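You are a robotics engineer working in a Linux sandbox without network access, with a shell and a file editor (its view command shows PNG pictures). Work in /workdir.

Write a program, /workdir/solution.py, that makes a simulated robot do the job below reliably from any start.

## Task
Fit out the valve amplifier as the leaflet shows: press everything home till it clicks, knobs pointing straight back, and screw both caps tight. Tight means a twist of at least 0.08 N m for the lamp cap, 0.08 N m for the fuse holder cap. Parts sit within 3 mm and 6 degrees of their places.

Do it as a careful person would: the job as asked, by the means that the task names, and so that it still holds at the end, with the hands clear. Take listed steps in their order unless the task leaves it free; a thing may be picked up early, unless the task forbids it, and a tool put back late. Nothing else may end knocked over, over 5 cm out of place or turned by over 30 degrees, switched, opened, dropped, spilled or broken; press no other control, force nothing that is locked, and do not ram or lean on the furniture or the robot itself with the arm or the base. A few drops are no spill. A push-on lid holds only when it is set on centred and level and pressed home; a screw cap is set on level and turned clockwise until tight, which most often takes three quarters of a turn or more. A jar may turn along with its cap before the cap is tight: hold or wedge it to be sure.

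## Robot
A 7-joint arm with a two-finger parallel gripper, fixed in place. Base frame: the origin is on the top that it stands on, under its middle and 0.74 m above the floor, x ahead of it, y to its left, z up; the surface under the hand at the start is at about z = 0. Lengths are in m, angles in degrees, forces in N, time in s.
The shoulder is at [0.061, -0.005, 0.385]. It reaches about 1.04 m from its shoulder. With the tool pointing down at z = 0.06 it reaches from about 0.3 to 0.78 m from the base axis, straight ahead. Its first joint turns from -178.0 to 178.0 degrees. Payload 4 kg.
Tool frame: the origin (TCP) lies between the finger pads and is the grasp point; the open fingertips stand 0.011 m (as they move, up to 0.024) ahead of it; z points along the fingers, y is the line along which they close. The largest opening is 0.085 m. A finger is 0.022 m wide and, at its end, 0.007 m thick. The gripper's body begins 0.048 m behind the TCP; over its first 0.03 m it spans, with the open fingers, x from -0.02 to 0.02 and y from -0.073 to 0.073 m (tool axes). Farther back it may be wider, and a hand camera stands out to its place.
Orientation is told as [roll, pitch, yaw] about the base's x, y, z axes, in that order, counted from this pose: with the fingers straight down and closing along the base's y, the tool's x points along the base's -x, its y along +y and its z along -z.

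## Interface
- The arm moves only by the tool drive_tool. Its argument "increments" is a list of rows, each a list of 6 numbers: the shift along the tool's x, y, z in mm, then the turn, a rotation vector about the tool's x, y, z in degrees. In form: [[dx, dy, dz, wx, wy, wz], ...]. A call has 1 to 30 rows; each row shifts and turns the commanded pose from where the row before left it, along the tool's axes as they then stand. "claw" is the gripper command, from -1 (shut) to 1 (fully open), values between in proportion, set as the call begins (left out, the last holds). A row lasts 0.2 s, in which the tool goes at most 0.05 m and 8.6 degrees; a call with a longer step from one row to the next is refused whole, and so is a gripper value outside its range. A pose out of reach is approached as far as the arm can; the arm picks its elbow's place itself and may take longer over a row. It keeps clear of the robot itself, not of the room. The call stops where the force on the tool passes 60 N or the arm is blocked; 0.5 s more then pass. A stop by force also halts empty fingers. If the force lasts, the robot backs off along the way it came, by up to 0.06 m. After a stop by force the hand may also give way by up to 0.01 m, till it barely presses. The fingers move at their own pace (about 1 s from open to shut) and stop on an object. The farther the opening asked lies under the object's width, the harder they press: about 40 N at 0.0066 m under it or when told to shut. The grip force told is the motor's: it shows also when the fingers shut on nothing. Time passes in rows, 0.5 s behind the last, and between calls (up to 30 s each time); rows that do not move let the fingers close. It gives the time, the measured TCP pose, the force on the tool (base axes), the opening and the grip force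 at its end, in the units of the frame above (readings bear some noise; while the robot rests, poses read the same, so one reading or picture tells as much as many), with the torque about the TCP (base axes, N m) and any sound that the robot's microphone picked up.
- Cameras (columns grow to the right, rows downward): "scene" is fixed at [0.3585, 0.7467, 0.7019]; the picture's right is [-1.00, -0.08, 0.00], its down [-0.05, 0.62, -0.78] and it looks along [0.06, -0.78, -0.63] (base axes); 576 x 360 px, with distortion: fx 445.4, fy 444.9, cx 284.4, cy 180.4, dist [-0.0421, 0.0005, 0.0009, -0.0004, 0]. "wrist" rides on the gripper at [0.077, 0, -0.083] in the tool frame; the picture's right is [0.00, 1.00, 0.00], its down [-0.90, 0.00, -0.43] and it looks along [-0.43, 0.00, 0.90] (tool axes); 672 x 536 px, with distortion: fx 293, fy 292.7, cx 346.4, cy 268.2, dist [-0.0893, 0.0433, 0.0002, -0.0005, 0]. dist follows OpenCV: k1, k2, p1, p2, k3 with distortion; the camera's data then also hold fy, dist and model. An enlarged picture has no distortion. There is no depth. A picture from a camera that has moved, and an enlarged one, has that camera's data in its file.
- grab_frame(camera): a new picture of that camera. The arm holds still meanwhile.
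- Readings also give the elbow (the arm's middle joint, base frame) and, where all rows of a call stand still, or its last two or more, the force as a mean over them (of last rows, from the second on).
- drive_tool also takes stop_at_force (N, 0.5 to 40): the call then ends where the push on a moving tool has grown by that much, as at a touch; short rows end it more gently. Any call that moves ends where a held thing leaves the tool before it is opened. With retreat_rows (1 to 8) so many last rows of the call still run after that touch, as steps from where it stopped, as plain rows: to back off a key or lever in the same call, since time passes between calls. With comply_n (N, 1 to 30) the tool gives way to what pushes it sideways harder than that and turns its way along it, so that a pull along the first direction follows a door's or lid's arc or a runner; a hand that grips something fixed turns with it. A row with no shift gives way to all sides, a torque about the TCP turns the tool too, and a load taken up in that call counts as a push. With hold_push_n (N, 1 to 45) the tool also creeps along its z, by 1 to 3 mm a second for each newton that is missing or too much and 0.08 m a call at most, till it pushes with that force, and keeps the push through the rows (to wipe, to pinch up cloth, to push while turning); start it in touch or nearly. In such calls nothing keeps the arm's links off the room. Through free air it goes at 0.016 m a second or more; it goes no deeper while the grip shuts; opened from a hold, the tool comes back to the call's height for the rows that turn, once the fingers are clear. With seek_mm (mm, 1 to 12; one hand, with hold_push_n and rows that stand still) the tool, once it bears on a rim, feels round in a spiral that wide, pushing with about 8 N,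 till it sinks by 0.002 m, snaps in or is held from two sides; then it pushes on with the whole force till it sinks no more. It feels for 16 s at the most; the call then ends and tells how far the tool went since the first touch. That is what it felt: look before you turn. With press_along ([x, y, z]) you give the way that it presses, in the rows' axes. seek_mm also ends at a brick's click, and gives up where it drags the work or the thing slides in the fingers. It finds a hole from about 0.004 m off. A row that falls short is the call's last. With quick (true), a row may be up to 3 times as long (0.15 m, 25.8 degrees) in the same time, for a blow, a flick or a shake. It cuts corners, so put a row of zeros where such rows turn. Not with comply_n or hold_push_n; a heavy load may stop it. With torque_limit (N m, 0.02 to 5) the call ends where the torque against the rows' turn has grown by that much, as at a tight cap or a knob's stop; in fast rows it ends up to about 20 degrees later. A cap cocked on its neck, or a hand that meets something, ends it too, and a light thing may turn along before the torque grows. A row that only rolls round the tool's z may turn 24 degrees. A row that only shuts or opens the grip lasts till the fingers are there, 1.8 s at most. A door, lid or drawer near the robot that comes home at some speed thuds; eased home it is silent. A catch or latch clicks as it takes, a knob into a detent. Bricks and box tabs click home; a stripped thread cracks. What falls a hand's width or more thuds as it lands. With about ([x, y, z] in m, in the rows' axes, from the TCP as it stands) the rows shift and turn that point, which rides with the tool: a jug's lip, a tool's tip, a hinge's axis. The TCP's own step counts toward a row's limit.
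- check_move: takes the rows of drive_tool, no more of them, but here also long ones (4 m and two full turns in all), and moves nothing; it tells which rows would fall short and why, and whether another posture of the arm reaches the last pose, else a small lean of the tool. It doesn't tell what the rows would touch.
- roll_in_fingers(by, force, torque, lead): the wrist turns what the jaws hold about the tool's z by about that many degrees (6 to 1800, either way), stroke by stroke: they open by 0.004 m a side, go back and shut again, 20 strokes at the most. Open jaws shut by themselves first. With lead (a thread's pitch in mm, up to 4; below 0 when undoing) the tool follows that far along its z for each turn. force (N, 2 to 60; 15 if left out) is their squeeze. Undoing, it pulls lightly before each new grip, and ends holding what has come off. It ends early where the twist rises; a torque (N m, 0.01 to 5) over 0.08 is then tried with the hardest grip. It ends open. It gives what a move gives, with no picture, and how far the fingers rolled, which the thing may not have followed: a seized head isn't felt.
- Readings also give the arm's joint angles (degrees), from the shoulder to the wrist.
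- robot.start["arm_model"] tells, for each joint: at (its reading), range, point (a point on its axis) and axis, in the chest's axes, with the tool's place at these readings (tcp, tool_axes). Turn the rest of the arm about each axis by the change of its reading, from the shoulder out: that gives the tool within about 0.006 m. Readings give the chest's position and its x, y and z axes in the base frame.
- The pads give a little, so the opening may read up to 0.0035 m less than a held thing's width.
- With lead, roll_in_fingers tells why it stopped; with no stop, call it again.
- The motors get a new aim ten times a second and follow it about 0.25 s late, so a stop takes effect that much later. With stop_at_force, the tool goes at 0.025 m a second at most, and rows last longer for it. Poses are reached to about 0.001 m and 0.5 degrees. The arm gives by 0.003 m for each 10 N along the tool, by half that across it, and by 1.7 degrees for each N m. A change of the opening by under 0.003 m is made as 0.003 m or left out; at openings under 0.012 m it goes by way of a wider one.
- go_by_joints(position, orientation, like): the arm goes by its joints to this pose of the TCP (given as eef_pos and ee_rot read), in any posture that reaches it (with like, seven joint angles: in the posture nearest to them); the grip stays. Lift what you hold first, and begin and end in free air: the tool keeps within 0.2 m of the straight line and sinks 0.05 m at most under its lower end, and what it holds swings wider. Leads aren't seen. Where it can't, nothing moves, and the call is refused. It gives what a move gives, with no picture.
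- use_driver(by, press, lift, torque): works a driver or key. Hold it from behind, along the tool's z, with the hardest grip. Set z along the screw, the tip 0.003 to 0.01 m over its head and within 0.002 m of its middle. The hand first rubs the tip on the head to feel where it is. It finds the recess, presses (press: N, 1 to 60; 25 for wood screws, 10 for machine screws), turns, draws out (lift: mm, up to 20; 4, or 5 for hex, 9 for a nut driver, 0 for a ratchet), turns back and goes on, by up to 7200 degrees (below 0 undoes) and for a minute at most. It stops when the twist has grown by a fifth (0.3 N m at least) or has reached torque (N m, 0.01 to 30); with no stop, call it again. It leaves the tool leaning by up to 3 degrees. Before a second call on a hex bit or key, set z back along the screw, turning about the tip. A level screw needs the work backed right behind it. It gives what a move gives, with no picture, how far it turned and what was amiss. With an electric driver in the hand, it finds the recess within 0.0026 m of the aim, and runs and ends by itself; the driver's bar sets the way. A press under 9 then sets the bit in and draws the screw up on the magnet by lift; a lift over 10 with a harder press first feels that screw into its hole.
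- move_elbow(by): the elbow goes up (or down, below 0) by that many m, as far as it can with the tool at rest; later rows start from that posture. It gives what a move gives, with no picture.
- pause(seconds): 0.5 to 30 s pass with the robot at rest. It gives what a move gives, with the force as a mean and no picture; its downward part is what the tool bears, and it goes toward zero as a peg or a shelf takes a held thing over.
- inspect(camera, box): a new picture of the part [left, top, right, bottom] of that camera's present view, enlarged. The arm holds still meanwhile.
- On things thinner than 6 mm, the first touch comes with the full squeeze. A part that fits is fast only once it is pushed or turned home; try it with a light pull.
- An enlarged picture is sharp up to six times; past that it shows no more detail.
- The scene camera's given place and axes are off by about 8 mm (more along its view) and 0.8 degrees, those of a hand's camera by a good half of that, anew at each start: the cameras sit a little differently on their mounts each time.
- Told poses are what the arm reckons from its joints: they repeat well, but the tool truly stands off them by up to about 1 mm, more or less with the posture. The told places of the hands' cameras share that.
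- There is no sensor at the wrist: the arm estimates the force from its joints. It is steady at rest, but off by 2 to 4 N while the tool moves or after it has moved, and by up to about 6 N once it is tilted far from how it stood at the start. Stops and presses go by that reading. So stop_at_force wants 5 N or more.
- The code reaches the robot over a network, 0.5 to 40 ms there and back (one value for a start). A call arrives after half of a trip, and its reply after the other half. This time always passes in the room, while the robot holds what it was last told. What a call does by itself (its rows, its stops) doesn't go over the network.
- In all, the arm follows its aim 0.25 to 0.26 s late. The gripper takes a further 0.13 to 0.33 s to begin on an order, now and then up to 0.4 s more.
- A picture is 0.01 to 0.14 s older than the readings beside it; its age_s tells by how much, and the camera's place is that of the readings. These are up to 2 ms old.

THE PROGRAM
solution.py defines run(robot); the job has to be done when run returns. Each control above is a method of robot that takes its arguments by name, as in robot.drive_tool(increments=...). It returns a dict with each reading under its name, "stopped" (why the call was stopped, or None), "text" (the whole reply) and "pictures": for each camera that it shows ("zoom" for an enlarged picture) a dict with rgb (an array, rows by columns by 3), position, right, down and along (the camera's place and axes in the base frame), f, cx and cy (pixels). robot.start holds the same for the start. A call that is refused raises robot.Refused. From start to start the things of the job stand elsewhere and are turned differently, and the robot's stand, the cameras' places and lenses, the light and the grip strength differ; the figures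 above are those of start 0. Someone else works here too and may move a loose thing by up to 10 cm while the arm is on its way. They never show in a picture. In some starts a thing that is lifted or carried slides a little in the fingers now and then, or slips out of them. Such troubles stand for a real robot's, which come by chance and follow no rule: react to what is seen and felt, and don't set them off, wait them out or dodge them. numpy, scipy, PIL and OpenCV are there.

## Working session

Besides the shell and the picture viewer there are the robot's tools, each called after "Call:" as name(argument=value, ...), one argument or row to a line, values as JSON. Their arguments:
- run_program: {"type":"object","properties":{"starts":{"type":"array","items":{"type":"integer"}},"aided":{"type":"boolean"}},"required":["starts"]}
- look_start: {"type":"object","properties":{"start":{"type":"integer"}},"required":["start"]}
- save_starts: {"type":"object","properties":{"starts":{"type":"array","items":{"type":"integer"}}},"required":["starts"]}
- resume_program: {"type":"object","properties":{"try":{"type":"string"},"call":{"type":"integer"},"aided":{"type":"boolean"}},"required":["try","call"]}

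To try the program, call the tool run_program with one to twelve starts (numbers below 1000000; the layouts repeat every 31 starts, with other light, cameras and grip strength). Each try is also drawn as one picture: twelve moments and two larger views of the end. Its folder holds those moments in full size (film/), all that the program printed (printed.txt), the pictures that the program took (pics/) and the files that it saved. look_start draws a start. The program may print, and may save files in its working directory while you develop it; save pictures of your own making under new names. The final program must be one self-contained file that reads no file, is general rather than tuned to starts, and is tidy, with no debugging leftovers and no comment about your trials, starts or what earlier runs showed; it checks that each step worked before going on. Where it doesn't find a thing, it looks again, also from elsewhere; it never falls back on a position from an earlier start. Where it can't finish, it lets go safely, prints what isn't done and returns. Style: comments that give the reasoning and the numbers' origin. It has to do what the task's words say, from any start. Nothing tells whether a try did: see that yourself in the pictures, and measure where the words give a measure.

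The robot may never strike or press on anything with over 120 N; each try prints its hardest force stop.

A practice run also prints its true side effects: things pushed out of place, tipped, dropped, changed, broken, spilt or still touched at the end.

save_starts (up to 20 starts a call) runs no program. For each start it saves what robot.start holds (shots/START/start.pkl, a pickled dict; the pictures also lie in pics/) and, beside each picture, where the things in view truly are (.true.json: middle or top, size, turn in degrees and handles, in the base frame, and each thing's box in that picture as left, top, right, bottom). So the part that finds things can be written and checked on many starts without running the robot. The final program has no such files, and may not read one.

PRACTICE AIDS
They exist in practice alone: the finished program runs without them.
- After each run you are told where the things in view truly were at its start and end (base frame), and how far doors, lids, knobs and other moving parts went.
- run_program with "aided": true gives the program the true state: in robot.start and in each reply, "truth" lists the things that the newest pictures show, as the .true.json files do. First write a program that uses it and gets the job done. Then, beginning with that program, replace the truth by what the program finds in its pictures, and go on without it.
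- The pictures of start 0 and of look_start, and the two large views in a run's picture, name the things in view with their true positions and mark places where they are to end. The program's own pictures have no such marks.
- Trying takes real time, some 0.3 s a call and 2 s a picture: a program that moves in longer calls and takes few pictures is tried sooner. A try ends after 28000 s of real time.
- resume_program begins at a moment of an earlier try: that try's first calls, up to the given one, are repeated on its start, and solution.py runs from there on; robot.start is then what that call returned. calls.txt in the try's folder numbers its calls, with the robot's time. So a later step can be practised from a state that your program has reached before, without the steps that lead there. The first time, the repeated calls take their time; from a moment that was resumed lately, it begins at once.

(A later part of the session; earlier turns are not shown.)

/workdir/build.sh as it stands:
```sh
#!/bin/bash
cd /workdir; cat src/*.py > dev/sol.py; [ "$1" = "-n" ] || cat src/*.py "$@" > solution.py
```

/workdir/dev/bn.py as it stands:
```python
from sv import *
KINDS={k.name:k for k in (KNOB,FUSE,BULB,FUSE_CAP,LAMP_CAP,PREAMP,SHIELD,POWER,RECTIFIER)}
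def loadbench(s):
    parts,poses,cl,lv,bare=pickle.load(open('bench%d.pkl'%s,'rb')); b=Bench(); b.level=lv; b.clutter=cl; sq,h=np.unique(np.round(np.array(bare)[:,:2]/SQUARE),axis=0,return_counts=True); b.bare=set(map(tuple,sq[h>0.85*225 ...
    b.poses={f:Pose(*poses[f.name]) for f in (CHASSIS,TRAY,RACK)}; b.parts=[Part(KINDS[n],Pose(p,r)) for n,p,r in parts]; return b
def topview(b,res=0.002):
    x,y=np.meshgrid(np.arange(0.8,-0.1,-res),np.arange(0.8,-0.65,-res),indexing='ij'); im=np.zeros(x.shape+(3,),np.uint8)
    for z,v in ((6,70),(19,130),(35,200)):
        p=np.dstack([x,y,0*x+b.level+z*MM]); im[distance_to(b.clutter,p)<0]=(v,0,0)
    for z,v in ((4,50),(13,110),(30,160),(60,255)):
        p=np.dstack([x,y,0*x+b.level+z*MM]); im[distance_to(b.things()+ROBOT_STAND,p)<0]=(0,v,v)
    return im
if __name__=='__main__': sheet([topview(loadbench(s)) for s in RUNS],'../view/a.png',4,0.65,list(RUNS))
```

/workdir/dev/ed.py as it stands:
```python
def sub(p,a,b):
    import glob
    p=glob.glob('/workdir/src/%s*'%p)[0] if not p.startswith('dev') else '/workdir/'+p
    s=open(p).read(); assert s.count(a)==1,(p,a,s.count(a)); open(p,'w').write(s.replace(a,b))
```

```bash
cd /workdir; ./build.sh dev/dev.py
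```

```text
(no output)
```

Call:
run_program(
  starts=[0,5,26,28],
  aided=true,
)

```text
start 0: the program ran to its end; ended at 1703 s after 950 calls; force stops 0; side effects: none; picture: runs/020_start0/film.png
truly, at the start (base frame, m): amplifier chassis middle [0.356, -0.034, 0.057], turned -135.0 degrees; preamp valve middle [0.588, 0.245, 0.041], turned -136.0 degrees; valve shield middle [0.211, -0.281, 0.039], turned -135.0 degrees; preamp valve middle [0.543, 0.267, 0.011], turned -145.0 degrees; valve shield middle [0.162, -0.332, 0.022], turned 73.0 degrees; preamp valve middle [0.502, 0.161, 0.041], turned -136.0 degrees; valve shield middle [0.125, -0.384, 0.022], turned -146.0 degrees; power valve middle [0.631, 0.201, 0.05], turned -136.0 degrees; power valve middle [0.588, 0.159, 0.05], turned -136.0 degrees; rectifier valve middle [0.545, 0.117, 0.055], turned -136.0 degrees; amplifier knob middle [0.178, -0.244, 0.017], turned -115.0 degrees; amplifier knob middle [0.134, -0.288, 0.017], turned -170.0 degrees; amplifier knob middle [0.09, -0.332, 0.017], turned -85.0 degrees; amplifier knob middle [0.139, -0.222, 0.017], turned -145.0 degrees; amplifier knob middle [0.095, -0.266, 0.017], turned -105.0 degrees; amplifier knob middle [0.051, -0.31, 0.017], turned 170.0 degrees
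truly, at the end (base frame, m): 
done 14 t1703 cpu65 calls 950 12 troubles 308:the bulb is not where it should be | 624:the preamp valve has shifted | 632:the preamp valve has shifted

start 5: the program ran to its end; ended at 965 s after 654 calls; force stops 0; side effects: va preamp0 is still touched; picture: runs/020_start5/film.png
truly, at the start (base frame, m): amplifier chassis middle [0.284, 0.126, 0.057], turned 89.0 degrees; preamp valve middle [0.247, 0.527, 0.011], turned 167.0 degrees; valve shield middle [0.36, -0.162, 0.022], turned 101.0 degrees; preamp valve middle [0.238, 0.422, 0.041], turned -90.0 degrees; valve shield middle [0.343, -0.21, 0.039], turned -92.0 degrees; preamp valve middle [0.238, 0.362, 0.041], turned -90.0 degrees; valve shield middle [0.341, -0.275, 0.039], turned -92.0 degrees; power valve middle [0.3, 0.482, 0.05], turned -90.0 degrees; power valve middle [0.3, 0.422, 0.05], turned -90.0 degrees; rectifier valve middle [0.3, 0.362, 0.055], turned -90.0 degrees; amplifier knob middle [0.296, -0.141, 0.017], turned -72.0 degrees; amplifier knob middle [0.293, -0.202, 0.017], turned -127.0 degrees; amplifier knob middle [0.291, -0.264, 0.017], turned -42.0 degrees; amplifier knob middle [0.252, -0.151, 0.017], turned -102.0 degrees; amplifier knob middle [0.25, -0.213, 0.017], turned -62.0 degrees; amplifier knob middle [0.248, -0.275, 0.017], turned -147.0 degrees
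truly, at the end (base frame, m): amplifier chassis middle [0.284, 0.126, 0.057], turned 89.0 degrees; preamp valve middle [0.152, 0.465, 0.093], turned -99.0 degrees; valve shield middle [0.357, -0.161, 0.022], turned 164.0 degrees; preamp valve middle [0.284, 0.031, 0.081], turned -106.0 degrees; valve shield middle [0.343, -0.21, 0.039], turned -92.0 degrees; preamp valve middle [0.282, -0.024, 0.081], turned -121.0 degrees; valve shield middle [0.341, -0.275, 0.039], turned -92.0 degrees; power valve middle [0.3, 0.482, 0.05], turned -90.0 degrees; power valve middle [0.3, 0.422, 0.05], turned -90.0 degrees; rectifier valve middle [0.3, 0.362, 0.055], turned -90.0 degrees; amplifier knob middle [0.354, 0.189, 0.064], turned 88.0 degrees; amplifier knob middle [0.348, -0.031, 0.064], turned 89.0 degrees; amplifier knob middle [0.352, 0.101, 0.064], turned 87.0 degrees; amplifier knob middle [0.353, 0.145, 0.064], turned 89.0 degrees; amplifier knob middle [0.35, 0.013, 0.064], turned 89.0 degrees; amplifier knob middle [0.351, 0.057, 0.064], turned 88.0 degrees
done 12 t965 cpu55 calls 654 11 troubles 605:the arm did not arrive: it fell short | 609:the arm did not arrive: it fell short | 613:the arm did not arrive: it fell short

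start 26: the program ran to its end; ended at 1294 s after 892 calls; force stops 0; side effects: none; picture: runs/020_start26/film.png
truly, at the start (base frame, m): amplifier chassis middle [0.28, 0.21, 0.057], turned -90.0 degrees; preamp valve middle [0.168, 0.618, 0.01], turned 172.0 degrees; valve shield middle [0.348, -0.05, 0.039], turned -90.0 degrees; preamp valve middle [0.238, 0.522, 0.041], turned -90.0 degrees; valve shield middle [0.368, -0.107, 0.022], turned 86.0 degrees; preamp valve middle [0.196, 0.429, 0.01], turned -160.0 degrees; valve shield middle [0.341, -0.174, 0.022], turned -125.0 degrees; power valve middle [0.306, 0.632, 0.016], turned 31.0 degrees; power valve middle [0.3, 0.522, 0.05], turned -90.0 degrees; rectifier valve middle [0.35, 0.45, 0.015], turned -169.0 degrees; amplifier knob middle [0.298, -0.047, 0.017], turned -70.0 degrees; amplifier knob middle [0.298, -0.109, 0.017], turned -125.0 degrees; amplifier knob middle [0.298, -0.171, 0.017], turned -40.0 degrees; amplifier knob middle [0.255, -0.059, 0.017], turned -100.0 degrees; amplifier knob middle [0.255, -0.121, 0.017], turned -60.0 degrees; amplifier knob middle [0.255, -0.183, 0.017], turned -145.0 degrees
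truly, at the end (base frame, m): amplifier chassis middle [0.28, 0.21, 0.057], turned -90.0 degrees; valve shield middle [0.278, 0.36, 0.083], turned -105.0 degrees; valve shield middle [0.278, 0.25, 0.083], turned 0.0 degrees; preamp valve middle [0.278, 0.25, 0.081], turned 15.0 degrees; valve shield middle [0.278, 0.305, 0.083], turned -135.0 degrees; power valve middle [0.278, 0.123, 0.094], turned -8.0 degrees; power valve middle [0.278, 0.185, 0.094], turned -30.0 degrees; rectifier valve middle [0.278, 0.06, 0.099], turned 14.0 degrees; amplifier knob middle [0.212, 0.145, 0.064], turned -88.0 degrees; amplifier knob middle [0.212, 0.365, 0.064], turned -90.0 degrees; amplifier knob middle [0.212, 0.189, 0.064], turned -91.0 degrees; amplifier knob middle [0.212, 0.233, 0.064], turned -90.0 degrees; amplifier knob middle [0.212, 0.277, 0.064], turned -89.0 degrees; amplifier knob middle [0.212, 0.321, 0.064], turned -89.0 degrees; lamp cap middle [0.212, 0.095, 0.073], turned -30.0 degrees; fuse holder cap middle [0.212, 0.048, 0.079], turned -45.0 degrees
done 19 t1294 cpu72 calls 892 1 troubles 642:the preamp valve is not where it should

start 28: the program ran to its end; ended at 1830 s after 1036 calls; force stops 1, the hardest at 60 N; side effects: none; picture: runs/020_start28/film.png
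truly, at the start (base frame, m): amplifier chassis middle [0.28, 0.21, 0.057], turned -90.0 degrees; preamp valve middle [0.238, 0.582, 0.041], turned -90.0 degrees; valve shield middle [0.369, -0.054, 0.022], turned 150.0 degrees; preamp valve middle [0.238, 0.522, 0.041], turned -90.0 degrees; valve shield middle [0.348, -0.115, 0.039], turned -90.0 degrees; preamp valve middle [0.226, 0.417, 0.011], turned 166.0 degrees; valve shield middle [0.348, -0.18, 0.039], turned -90.0 degrees; power valve middle [0.3, 0.582, 0.05], turned -90.0 degrees; power valve middle [0.3, 0.522, 0.05], turned -90.0 degrees; rectifier valve middle [0.3, 0.462, 0.055], turned -90.0 degrees; amplifier knob middle [0.298, -0.047, 0.017], turned -70.0 degrees; amplifier knob middle [0.298, -0.109, 0.017], turned -125.0 degrees; amplifier knob middle [0.298, -0.171, 0.017], turned -40.0 degrees; amplifier knob middle [0.255, -0.059, 0.017], turned -100.0 degrees; amplifier knob middle [0.255, -0.121, 0.017], turned -60.0 degrees; amplifier knob middle [0.255, -0.183, 0.017], turned -145.0 degrees
truly, at the end (base frame, m): amplifier chassis middle [0.28, 0.21, 0.057], turned -90.0 degrees; preamp valve middle [0.278, 0.36, 0.081], turned 149.0 degrees; valve shield middle [0.15, 0.45, 0.031], turned 166.0 degrees; preamp valve middle [0.278, 0.305, 0.081], turned 0.0 degrees; valve shield middle [0.278, 0.305, 0.083], turned -15.0 degrees; preamp valve middle [0.279, 0.249, 0.081], turned -138.0 degrees; valve shield middle [0.278, 0.36, 0.083], turned -44.0 degrees; power valve middle [0.3, 0.582, 0.05], turned -90.0 degrees; power valve middle [0.3, 0.522, 0.05], turned -90.0 degrees; rectifier valve middle [0.3, 0.462, 0.055], turned -90.0 degrees; amplifier knob middle [0.212,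 0.145, 0.064], turned -92.0 degrees; amplifier knob middle [0.212, 0.365, 0.064], turned -90.0 degrees; amplifier knob middle [0.212, 0.277, 0.064], turned -90.0 degrees; amplifier knob middle [0.212, 0.189, 0.064], turned -90.0 degrees; amplifier knob middle [0.212, 0.321, 0.064], turned -89.0 degrees; amplifier knob middle [0.212, 0.233, 0.064], turned -90.0 degrees
done 15 t1830 cpu69 calls 1036 12 troubles 259:the fingers met something | 286:the part slipped out of the fingers | 287:the part slipped out of the fingers
```

```bash
cd /workdir; f(){ sed 's/ valve//g' | cut -c1-${1:-140}; }; echo ---0; sed -n '/== seat 7 /,/== seat 8 /p;/== seat 12 /,$p' runs/020_start0/ev.txt | f | head -130
```

```text
---0
278 t398 == seat 7 bulb
278 t398 PLAN bulb (261 -272 6) LY115/90 c7.3 DRAG (12.5 -21.7 0.0) tilt15 cpu2
283 t410  glance bulb 92/90 d (-2.3 1.2 -0.0) a0.8 z6.2   
290 t418  glance bulb 75/88 d (0.8 4.5 -0.0) a2.5 z6.1   
290 t418 PLAN bulb (272 -288 6) LY113/90 c7.2 a90 h12 tilt0 -> lay cpu2
295 t432  glance bulb 93/88 d (1.4 -0.3 -0.0) a0.9 z6.1   
299 t437  grip w9.5/11.0 f40 off (-0.5 0.6 0.1)
303 t442  held 92/58 d (-0.0 0.5 0.1) a0.8   
308 t448  glance bulb 27/8 d (-2.3 0.1 0.0) a8.9 z5.7   FAIL
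308 t448 TROUBLE the bulb is not where it should be
326 t464 study (180.1 -479.3) missing {'bulb': 1}
335 t479 examine bulb (186 -478 5) LY88/88 82/67 ok 
335 t479 PLAN bulb (186 -478 5) LY88/88 c5.6 a37 h13 tilt51 -> seat cpu1
340 t495  glance bulb 85/76 d (-1.0 0.4 -0.0) a0.0 z4.8   
344 t500  grip w9.9/11.0 f40 off (-0.1 0.6 0.1)
349 t510  held 84/77 d (-1.3 -0.0 -0.4) a1.5   
350 t510  refit s0.80 (0.0 -0.0 0.0) 0.02
353 t513  inserted foot (0.8 0.1 58.1) clicks 0
356 t516  glance bulb 94/42 d (-0.9 0.2 0.4) a0.1 z54.1   
365 t528  top press True
366 t528  glance bulb 98/20 d (-0.1 0.5 0.7) a0.0 z53.1   
366 t528 == seat 8 fuse cap
656 t959 == seat 12 preamp
656 t959 PLAN preamp (542 269 11) LY-147/92 c6.5 DRAG (-37.6 -13.7 0.0) tilt0 cpu2
660 t965  glance preamp 80/88 d (-0.9 -0.1 -0.0) a1.8 z12.6  T(-1.1 2.0 0.6)/90 
667 t974  glance preamp 53/87 d (-1.2 10.6 -0.0) a0.4 z12.6  T(2.1 3.0 0.6)/90 
667 t974 PLAN preamp (503 266 11) LY-145/92 c3.3 a45 h31 tilt47 -> seat cpu0
671 t980  glance preamp 71/80 d (-3.0 -2.7 -0.0) a0.5 z12.5  T(-0.8 0.1 0.5)/90 
671 t980 TROUBLE the preamp has shifted
673 t984 PLAN preamp (500 263 11) LY-145/92 c3.3 a45 h31 tilt47 -> seat cpu0
677 t987  glance preamp 67/80 d (-0.0 -0.5 -0.0) a0.1 z12.5  T(-0.8 -0.3 0.5)/90 
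681 t992  grip w20.7/21.0 f40 off (-0.4 -0.0 0.4)
686 t1002  held 76/90 d (1.4 -2.1 -0.3) a3.2   T(0.4 2.6 1.0)/2
687 t1002  refit s0.68 (1.5 -1.1 0.1) -0.06
691 t1012 STOP stopped in row 2: it sank and bears again, or is held from two sides; the commanded pose is now the measured o
694 t1016  inserted foot (-0.5 1.6 53.4) clicks 1
697 t1019  glance preamp 91/80 d (-0.3 1.1 0.6) a0.2 z54.1  T(-0.1 2.0 0.6)/0 
697 t1019 == seat 13 shield
697 t1019 PLAN shield (209 -281 39) up0 c0.2 a0 h24 tilt0 -> seat cpu0
701 t1027  glance shield 86/64 d (1.2 1.5 -0.1) a0.2 z8.1  T(0.1 0.8 0.1)/0 
705 t1033  grip w28.9/29.0 f40 off (1.0 -0.6 -0.1)
709 t1040  held 92/39 d (-0.3 -0.6 -0.9) a0.3   T(-1.6 0.9 -0.4)/0
710 t1040  refit s0.73 (-0.8 0.5 0.0) 0.14
716 t1050  inserted foot (0.4 -0.1 50.2) clicks 1
719 t1053  glance shield 90/87 d (-0.6 0.1 -1.7) a0.2 z51.2  T(-1.6 1.3 -0.8)/0 
719 t1053 == seat 14 shield
719 t1053 PLAN shield (125 -382 22) LY-58/92 c2.4 a45 h52 tilt47 -> seat cpu0
723 t1061  glance shield 73/48 d (-0.5 1.5 -0.1) a0.2 z22.9  T(-0.4 2.7 0.1)/89 
727 t1067  grip w27.5/29.0 f40 off (0.0 0.3 -0.1)
733 t1079  held 80/97 d (-0.8 1.2 -2.8) a2.2  TAKEN T(-0.4 1.7 -4.4)/179
734 t1079  refit s0.79 (0.1 2.1 -0.0) 0.15
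739 t1100  held 70/99 d (1.0 -1.7 0.4) a1.9  TAKEN T(-0.4 1.0 -3.8)/179
744 t1120  held 76/99 d (-0.2 0.6 0.2) a0.2  TAKEN T(-0.4 2.0 -3.4)/179
749 t1141  held 82/99 d (-1.4 1.9 -2.4) a1.6  TAKEN T(-1.3 3.7 -6.4)/179
750 t1142 TROUBLE the shield does not go in
752 t1144  held 81/98 d (-0.3 0.5 -0.8) a0.6   T(-1.6 3.7 -7.1)/177
753 t1144  refit s0.80 (0.2 -0.2 0.0) -0.05
758 t1164  held 80/99 d (-0.5 0.2 -0.9) a0.5   T(-2.2 3.3 -7.3)/178
763 t1186  held 81/99 d (-0.5 0.4 -0.8) a0.5   T(-2.2 3.6 -6.7)/178
768 t1207  held 78/99 d (-0.3 0.2 -0.6) a0.4   T(-2.0 3.1 -6.8)/179
769 t1208 TROUBLE the shield does not go in
774 t1225  held 85/73 d (0.4 -0.4 -1.0) a0.4  TAKEN T(0.8 0.8 -9.4)/178
779 t1231  glance shield 79/83 d (0.0 -0.9 0.0) a1.2 z-4.3   
779 t1231 PLAN shield (449 239 26) up1 c0.2 a0 h24 tilt1 -> seat cpu0
784 t1238  glance shield 72/87 d (-2.2 0.7 0.0) a0.1 z-4.3   
788 t1243  grip w28.9/29.0 f40 off (0.0 -0.3 0.2)
792 t1248  held 70/53 d (-1.6 -0.7 2.0) a1.1  TAKEN T(-1.8 1.1 -1.1)/178
793 t1248  refit s0.61 (-0.6 -1.5 -0.0) -0.16
798 t1269  held 71/72 d (-1.2 -0.8 0.3) a3.3  TAKEN T(-2.2 0.7 -1.8)/176
803 t1290  held 75/75 d (-1.1 -0.8 -1.0) a3.5  TAKEN T(-1.8 0.0 -2.9)/176
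808 t1310  held 74/85 d (-0.8 -0.5 0.5) a1.5   T(-1.8 0.0 -2.6)/177
809 t1312 TROUBLE the shield does not go in
811 t1313  held 73/69 d (-1.3 -0.7 0.4) a2.5  TAKEN T(-1.7 0.7 -2.7)/177
812 t1313  refit s0.62 (-0.1 -0.1 -0.0) -0.01
817 t1334  held 74/88 d (0.6 0.4 1.6) a0.3   T(-1.0 0.9 -1.8)/179
822 t1354  held 73/88 d (-0.3 -0.4 0.2) a0.2   T(-2.0 0.2 -2.9)/178
827 t1375  held 72/90 d (-0.5 -0.6 -0.1) a2.0  TAKEN T(-1.5 0.7 -3.0)/178
828 t1376 TROUBLE the shield does not go in
831 t1380  held 78/63 d (-0.0 -0.1 0.3) a0.7  TAKEN T(-2.2 -0.2 -2.9)/179
836 t1387  glance shield 76/97 d (0.5 0.7 0.0) a0.4 z-3.1  T(-1.6 0.6 -3.1)/180 
836 t1387 PLAN shield (390 240 27) up0 c0.2 a0 h24 tilt0 -> seat cpu0
839 t1389  glance shield 75/88 d (-1.2 1.1 0.0) a0.2 z-3.1  T(-2.7 1.6 -3.1)/180 
843 t1395  grip w28.9/29.0 f40 off (-0.6 0.6 0.3)
847 t1400  held 75/50 d (-0.2 0.1 1.0) a0.1  TAKEN T(-2.2 0.3 -1.5)/179
848 t1400  refit s0.62 (-0.1 0.5 -0.0) 0.02
853 t1420  held 72/61 d (-0.1 -0.4 -0.3) a0.6   T(-2.4 0.7 -2.3)/178
858 t1441  held 72/60 d (-0.8 -0.7 0.3) a1.9   T(-1.9 0.5 -1.9)/177
863 t1462  held 71/68 d (-1.5 -1.0 -0.5) a3.2  TAKEN T(-2.2 0.2 -2.7)/176
864 t1463 TROUBLE the shield does not go in
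867 t1465  held 70/51 d (0.1 -0.2 0.8) a0.2   T(-2.0 -0.2 -1.3)/179
868 t1465  refit s0.61 (-0.0 -0.1 -0.0) -0.02
873 t1486  held 68/79 d (-1.1 -1.0 0.3) a4.4  TAKEN T(-1.5 -0.2 -2.8)/175
878 t1507  held 70/89 d (-1.4 -1.4 0.4) a3.3  TAKEN T(-2.0 0.2 -2.8)/177
883 t1528  held 71/93 d (-0.3 -0.5 1.2) a2.5  TAKEN T(-1.5 0.7 -1.8)/178
884 t1529 TROUBLE the shield does not go in
887 t1533  held 78/66 d (0.3 -0.0 -1.3) a0.2  TAKEN T(-1.8 0.3 -3.4)/180
892 t1539  glance shield 79/98 d (0.4 0.2 0.0) a0.6 z-3.4  T(-0.7 0.6 -3.4)/180 
892 t1539 PLAN shield (389 240 27) up0 c0.2 a0 h24 tilt0 -> seat cpu0
895 t1542  glance shield 75/87 d (-0.8 -0.2 0.0) a0.2 z-3.4  T(-1.5 0.2 -3.4)/180 
899 t1548  grip w28.9/29.0 f40 off (-0.6 -0.6 0.1)
903 t1552  held 77/50 d (-0.2 -0.0 1.2) a0.1  TAKEN T(-2.3 0.8 -1.4)/179
904 t1552  refit s0.62 (0.1 -0.0 -0.0) 0.03
909 t1573  held 74/67 d (-1.2 -0.9 -0.9) a2.2  TAKEN T(-2.6 0.0 -2.5)/177
914 t1594  held 75/75 d (-1.7 -0.8 0.5) a3.7  TAKEN T(-2.5 0.3 -2.7)/175
919 t1614  held 74/81 d (-0.9 -0.5 -0.9) a1.5   T(-2.4 0.4 -4.0)/177
920 t1616 TROUBLE the shield does not go in
924 t1624  held 67/67 d (0.6 0.9 0.3) a2.2   T(0.2 3.0 -2.5)/176
925 t1624  refit s0.76 (-0.6 -0.3 0.0) -0.13
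930 t1644  held 68/81 d (0.8 0.6 0.1) a1.3   T(0.1 3.0 -2.7)/177
935 t1665  held 67/79 d (0.5 0.4 0.4) a0.8   T(0.6 3.1 -2.6)/178
940 t1686  held 69/79 d (0.4 0.4 0.7) a0.9   T(0.4 3.5 -2.1)/178
941 t1687 TROUBLE the shield does not go in
944 t1695  held 74/30 d (-0.4 -0.0 0.3) a1.4   T(-2.0 -0.5 -2.9)/178
949 t1701  glance shield 79/94 d (0.1 0.2 0.0) a0.1 z-3.2   
949 t1701 GAVE UP gave up on the shield
```

```bash
cd /workdir; ls; wc -l src/*.py
```

```text
build.sh
dev
pics
runs
shots
solution.py
src
start0
view
   163 src/10_geometry.py
   125 src/20_robot.py
   122 src/25_pictures.py
   182 src/30_things.py
   136 src/35_parts.py
   245 src/40_vision.py
   112 src/50_arm.py
    90 src/55_bench.py
   243 src/57_finding.py
   110 src/60_motion.py
   347 src/65_grips.py
   212 src/70_survey.py
   291 src/80_handling.py
   119 src/90_job.py
  2497 total
```

```bash
cd /workdir; cat runs/020_start5/ev.txt | cut -c1-220 | tail -70
```

```text
250 t393  refit s0.85 (0.1 0.3 -0.0) 0.01
253 t397  inserted foot (0.8 0.2 57.4) clicks 0
256 t400  glance fuse 93/71 d (-0.4 -0.3 -0.3) a1.4 z51.3  T(-1.5 -0.3 -0.7)/0 
256 t400 == seat 7 bulb
256 t400 PLAN bulb (167 -316 4) LY-27/88 c6.3 DRAG (-21.7 12.5 0.0) tilt0 cpu3
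262 t416  glance bulb 79/77 d (-0.0 0.2 -0.0) a0.6 z4.5   
269 t424  glance bulb 86/71 d (3.6 -2.6 0.0) a1.0 z4.5   
269 t424 PLAN bulb (148 -306 4) LY-29/88 c6.5 a45 h13 tilt43 -> seat cpu2
273 t431  glance bulb 91/88 d (0.0 -0.1 -0.0) a0.1 z4.5   
277 t437  grip w10.4/11.0 f41 off (1.0 -0.4 -0.5)
283 t452  held 88/84 d (-0.3 -2.1 -0.3) a1.4   
284 t452  refit s0.76 (-0.4 -0.7 0.0) -0.02
287 t456  inserted foot (0.0 -0.1 57.5) clicks 0
290 t458  glance bulb 98/79 d (-0.0 -0.4 0.5) a0.2 z53.4   
303 t479  top press True
304 t479  glance bulb 82/33 d (-0.1 0.4 0.7) a0.0 z52.2   
304 t479 == seat 8 fuse cap
304 t479 PLAN fuse cap (204 -183 18) up0 c0.4 a15 h6 tilt15 -> seat cpu0
308 t485  glance fuse cap 88/74 d (0.2 0.4 -0.0) a0.1 z8.0   
312 t490  grip w20.3/21.0 f40 off (0.3 -0.3 -0.1)
317 t499  held 93/62 d (-0.7 -1.0 -0.9) a0.9   
318 t499  refit s0.81 (0.5 0.8 0.0) 0.03
324 t506  inserted foot (0.1 0.3 71.5) clicks 0
327 t509  glance fuse cap 96/83 d (-0.6 -0.5 -0.1) a0.6 z70.5   
327 t509  stroke tilt1 sweep105
432 t675  screwed True
433 t675  glance fuse cap 96/92 d (-0.1 -0.4 -0.5) a0.2 z67.8   
433 t675 == seat 9 lamp cap
433 t675 PLAN lamp cap (205 -135 22) up0 c0.3 a15 h10 tilt15 -> seat cpu0
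437 t681  glance lamp cap 76/44 d (0.5 0.7 0.0) a0.0 z7.6   
441 t686  grip w22.0/23.0 f41 off (-0.2 0.3 0.4)
445 t692  held 87/60 d (-0.1 -0.4 0.3) a0.0   
446 t692  refit s0.79 (-0.2 -0.2 0.0) 0.02
452 t700  inserted foot (0.1 0.6 61.2) clicks 0
455 t703  glance lamp cap 88/47 d (0.2 -0.1 0.1) a0.5 z60.8   
455 t703  stroke tilt0 sweep105
546 t852  screwed True
547 t852  glance lamp cap 76/64 d (-0.2 -0.3 -0.2) a0.2 z58.2   
547 t852 == seat 10 preamp valve
547 t852 PLAN preamp valve (237 362 40) up1 c0.5 a8 h24 tilt7 -> seat cpu0
551 t858  glance preamp valve 75/80 d (-0.4 -0.1 0.0) a0.1 z12.7  T(-0.9 0.2 -0.8)/0 
555 t863  grip w20.9/21.0 f40 off (0.6 -0.0 -0.3)
559 t869  held 65/82 d (-1.2 -0.1 -0.8) a2.0  TAKEN T(-1.4 -0.4 -1.4)/1
560 t869  refit s0.76 (-0.7 0.2 0.0) -0.07
566 t876  inserted foot (-0.1 0.3 52.2) clicks 1
569 t879  glance preamp valve 93/71 d (0.2 -0.1 0.1) a0.0 z52.7  T(-0.6 -0.7 -0.8)/1 
569 t879 == seat 11 preamp valve
569 t879 PLAN preamp valve (237 420 40) up1 c0.5 a8 h24 tilt7 -> seat cpu0
573 t885  glance preamp valve 67/75 d (-0.3 1.5 -0.0) a0.1 z12.6  T(-1.2 0.0 -0.9)/0 
577 t892  grip w20.9/21.0 f41 off (-0.7 0.4 -0.5)
581 t898  held 70/90 d (-1.2 -0.4 -1.5) a1.5  TAKEN T(-1.8 0.3 -1.9)/1
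582 t898  refit s0.80 (0.2 -0.2 -0.0) -0.05
588 t905  inserted foot (-0.0 0.3 51.4) clicks 1
591 t908  glance preamp valve 93/81 d (0.2 0.2 0.3) a0.3 z52.9  T(-1.0 -0.4 -0.6)/0 
591 t908 == seat 12 preamp valve
591 t908 PLAN preamp valve (245 526 10) LY168/89 c7.7 END a90 h28 tilt1 -> lay cpu3
596 t919  glance preamp valve 74/89 d (0.2 0.1 0.0) a0.1 z9.7  T(-1.2 -0.2 -0.7)/90 
600 t925  grip w55.1/55.0 f40 off (-0.3 -0.7 -0.5)
605 t933 TROUBLE the arm did not arrive: it fell short
609 t936 TROUBLE the arm did not arrive: it fell short
613 t938 TROUBLE the arm did not arrive: it fell short
617 t941 TROUBLE the arm did not arrive: it fell short
621 t944 TROUBLE the arm did not arrive: it fell short
625 t946 TROUBLE the arm did not arrive: it fell short
629 t949 TROUBLE the arm did not arrive: it fell short
633 t952 TROUBLE the arm did not arrive: it fell short
637 t954 TROUBLE the arm did not arrive: it fell short
641 t957 TROUBLE the arm did not arrive: it fell short
645 t959 TROUBLE the arm did not arrive: it fell short
649 t962 GAVE UP gave up on the preamp valve
```

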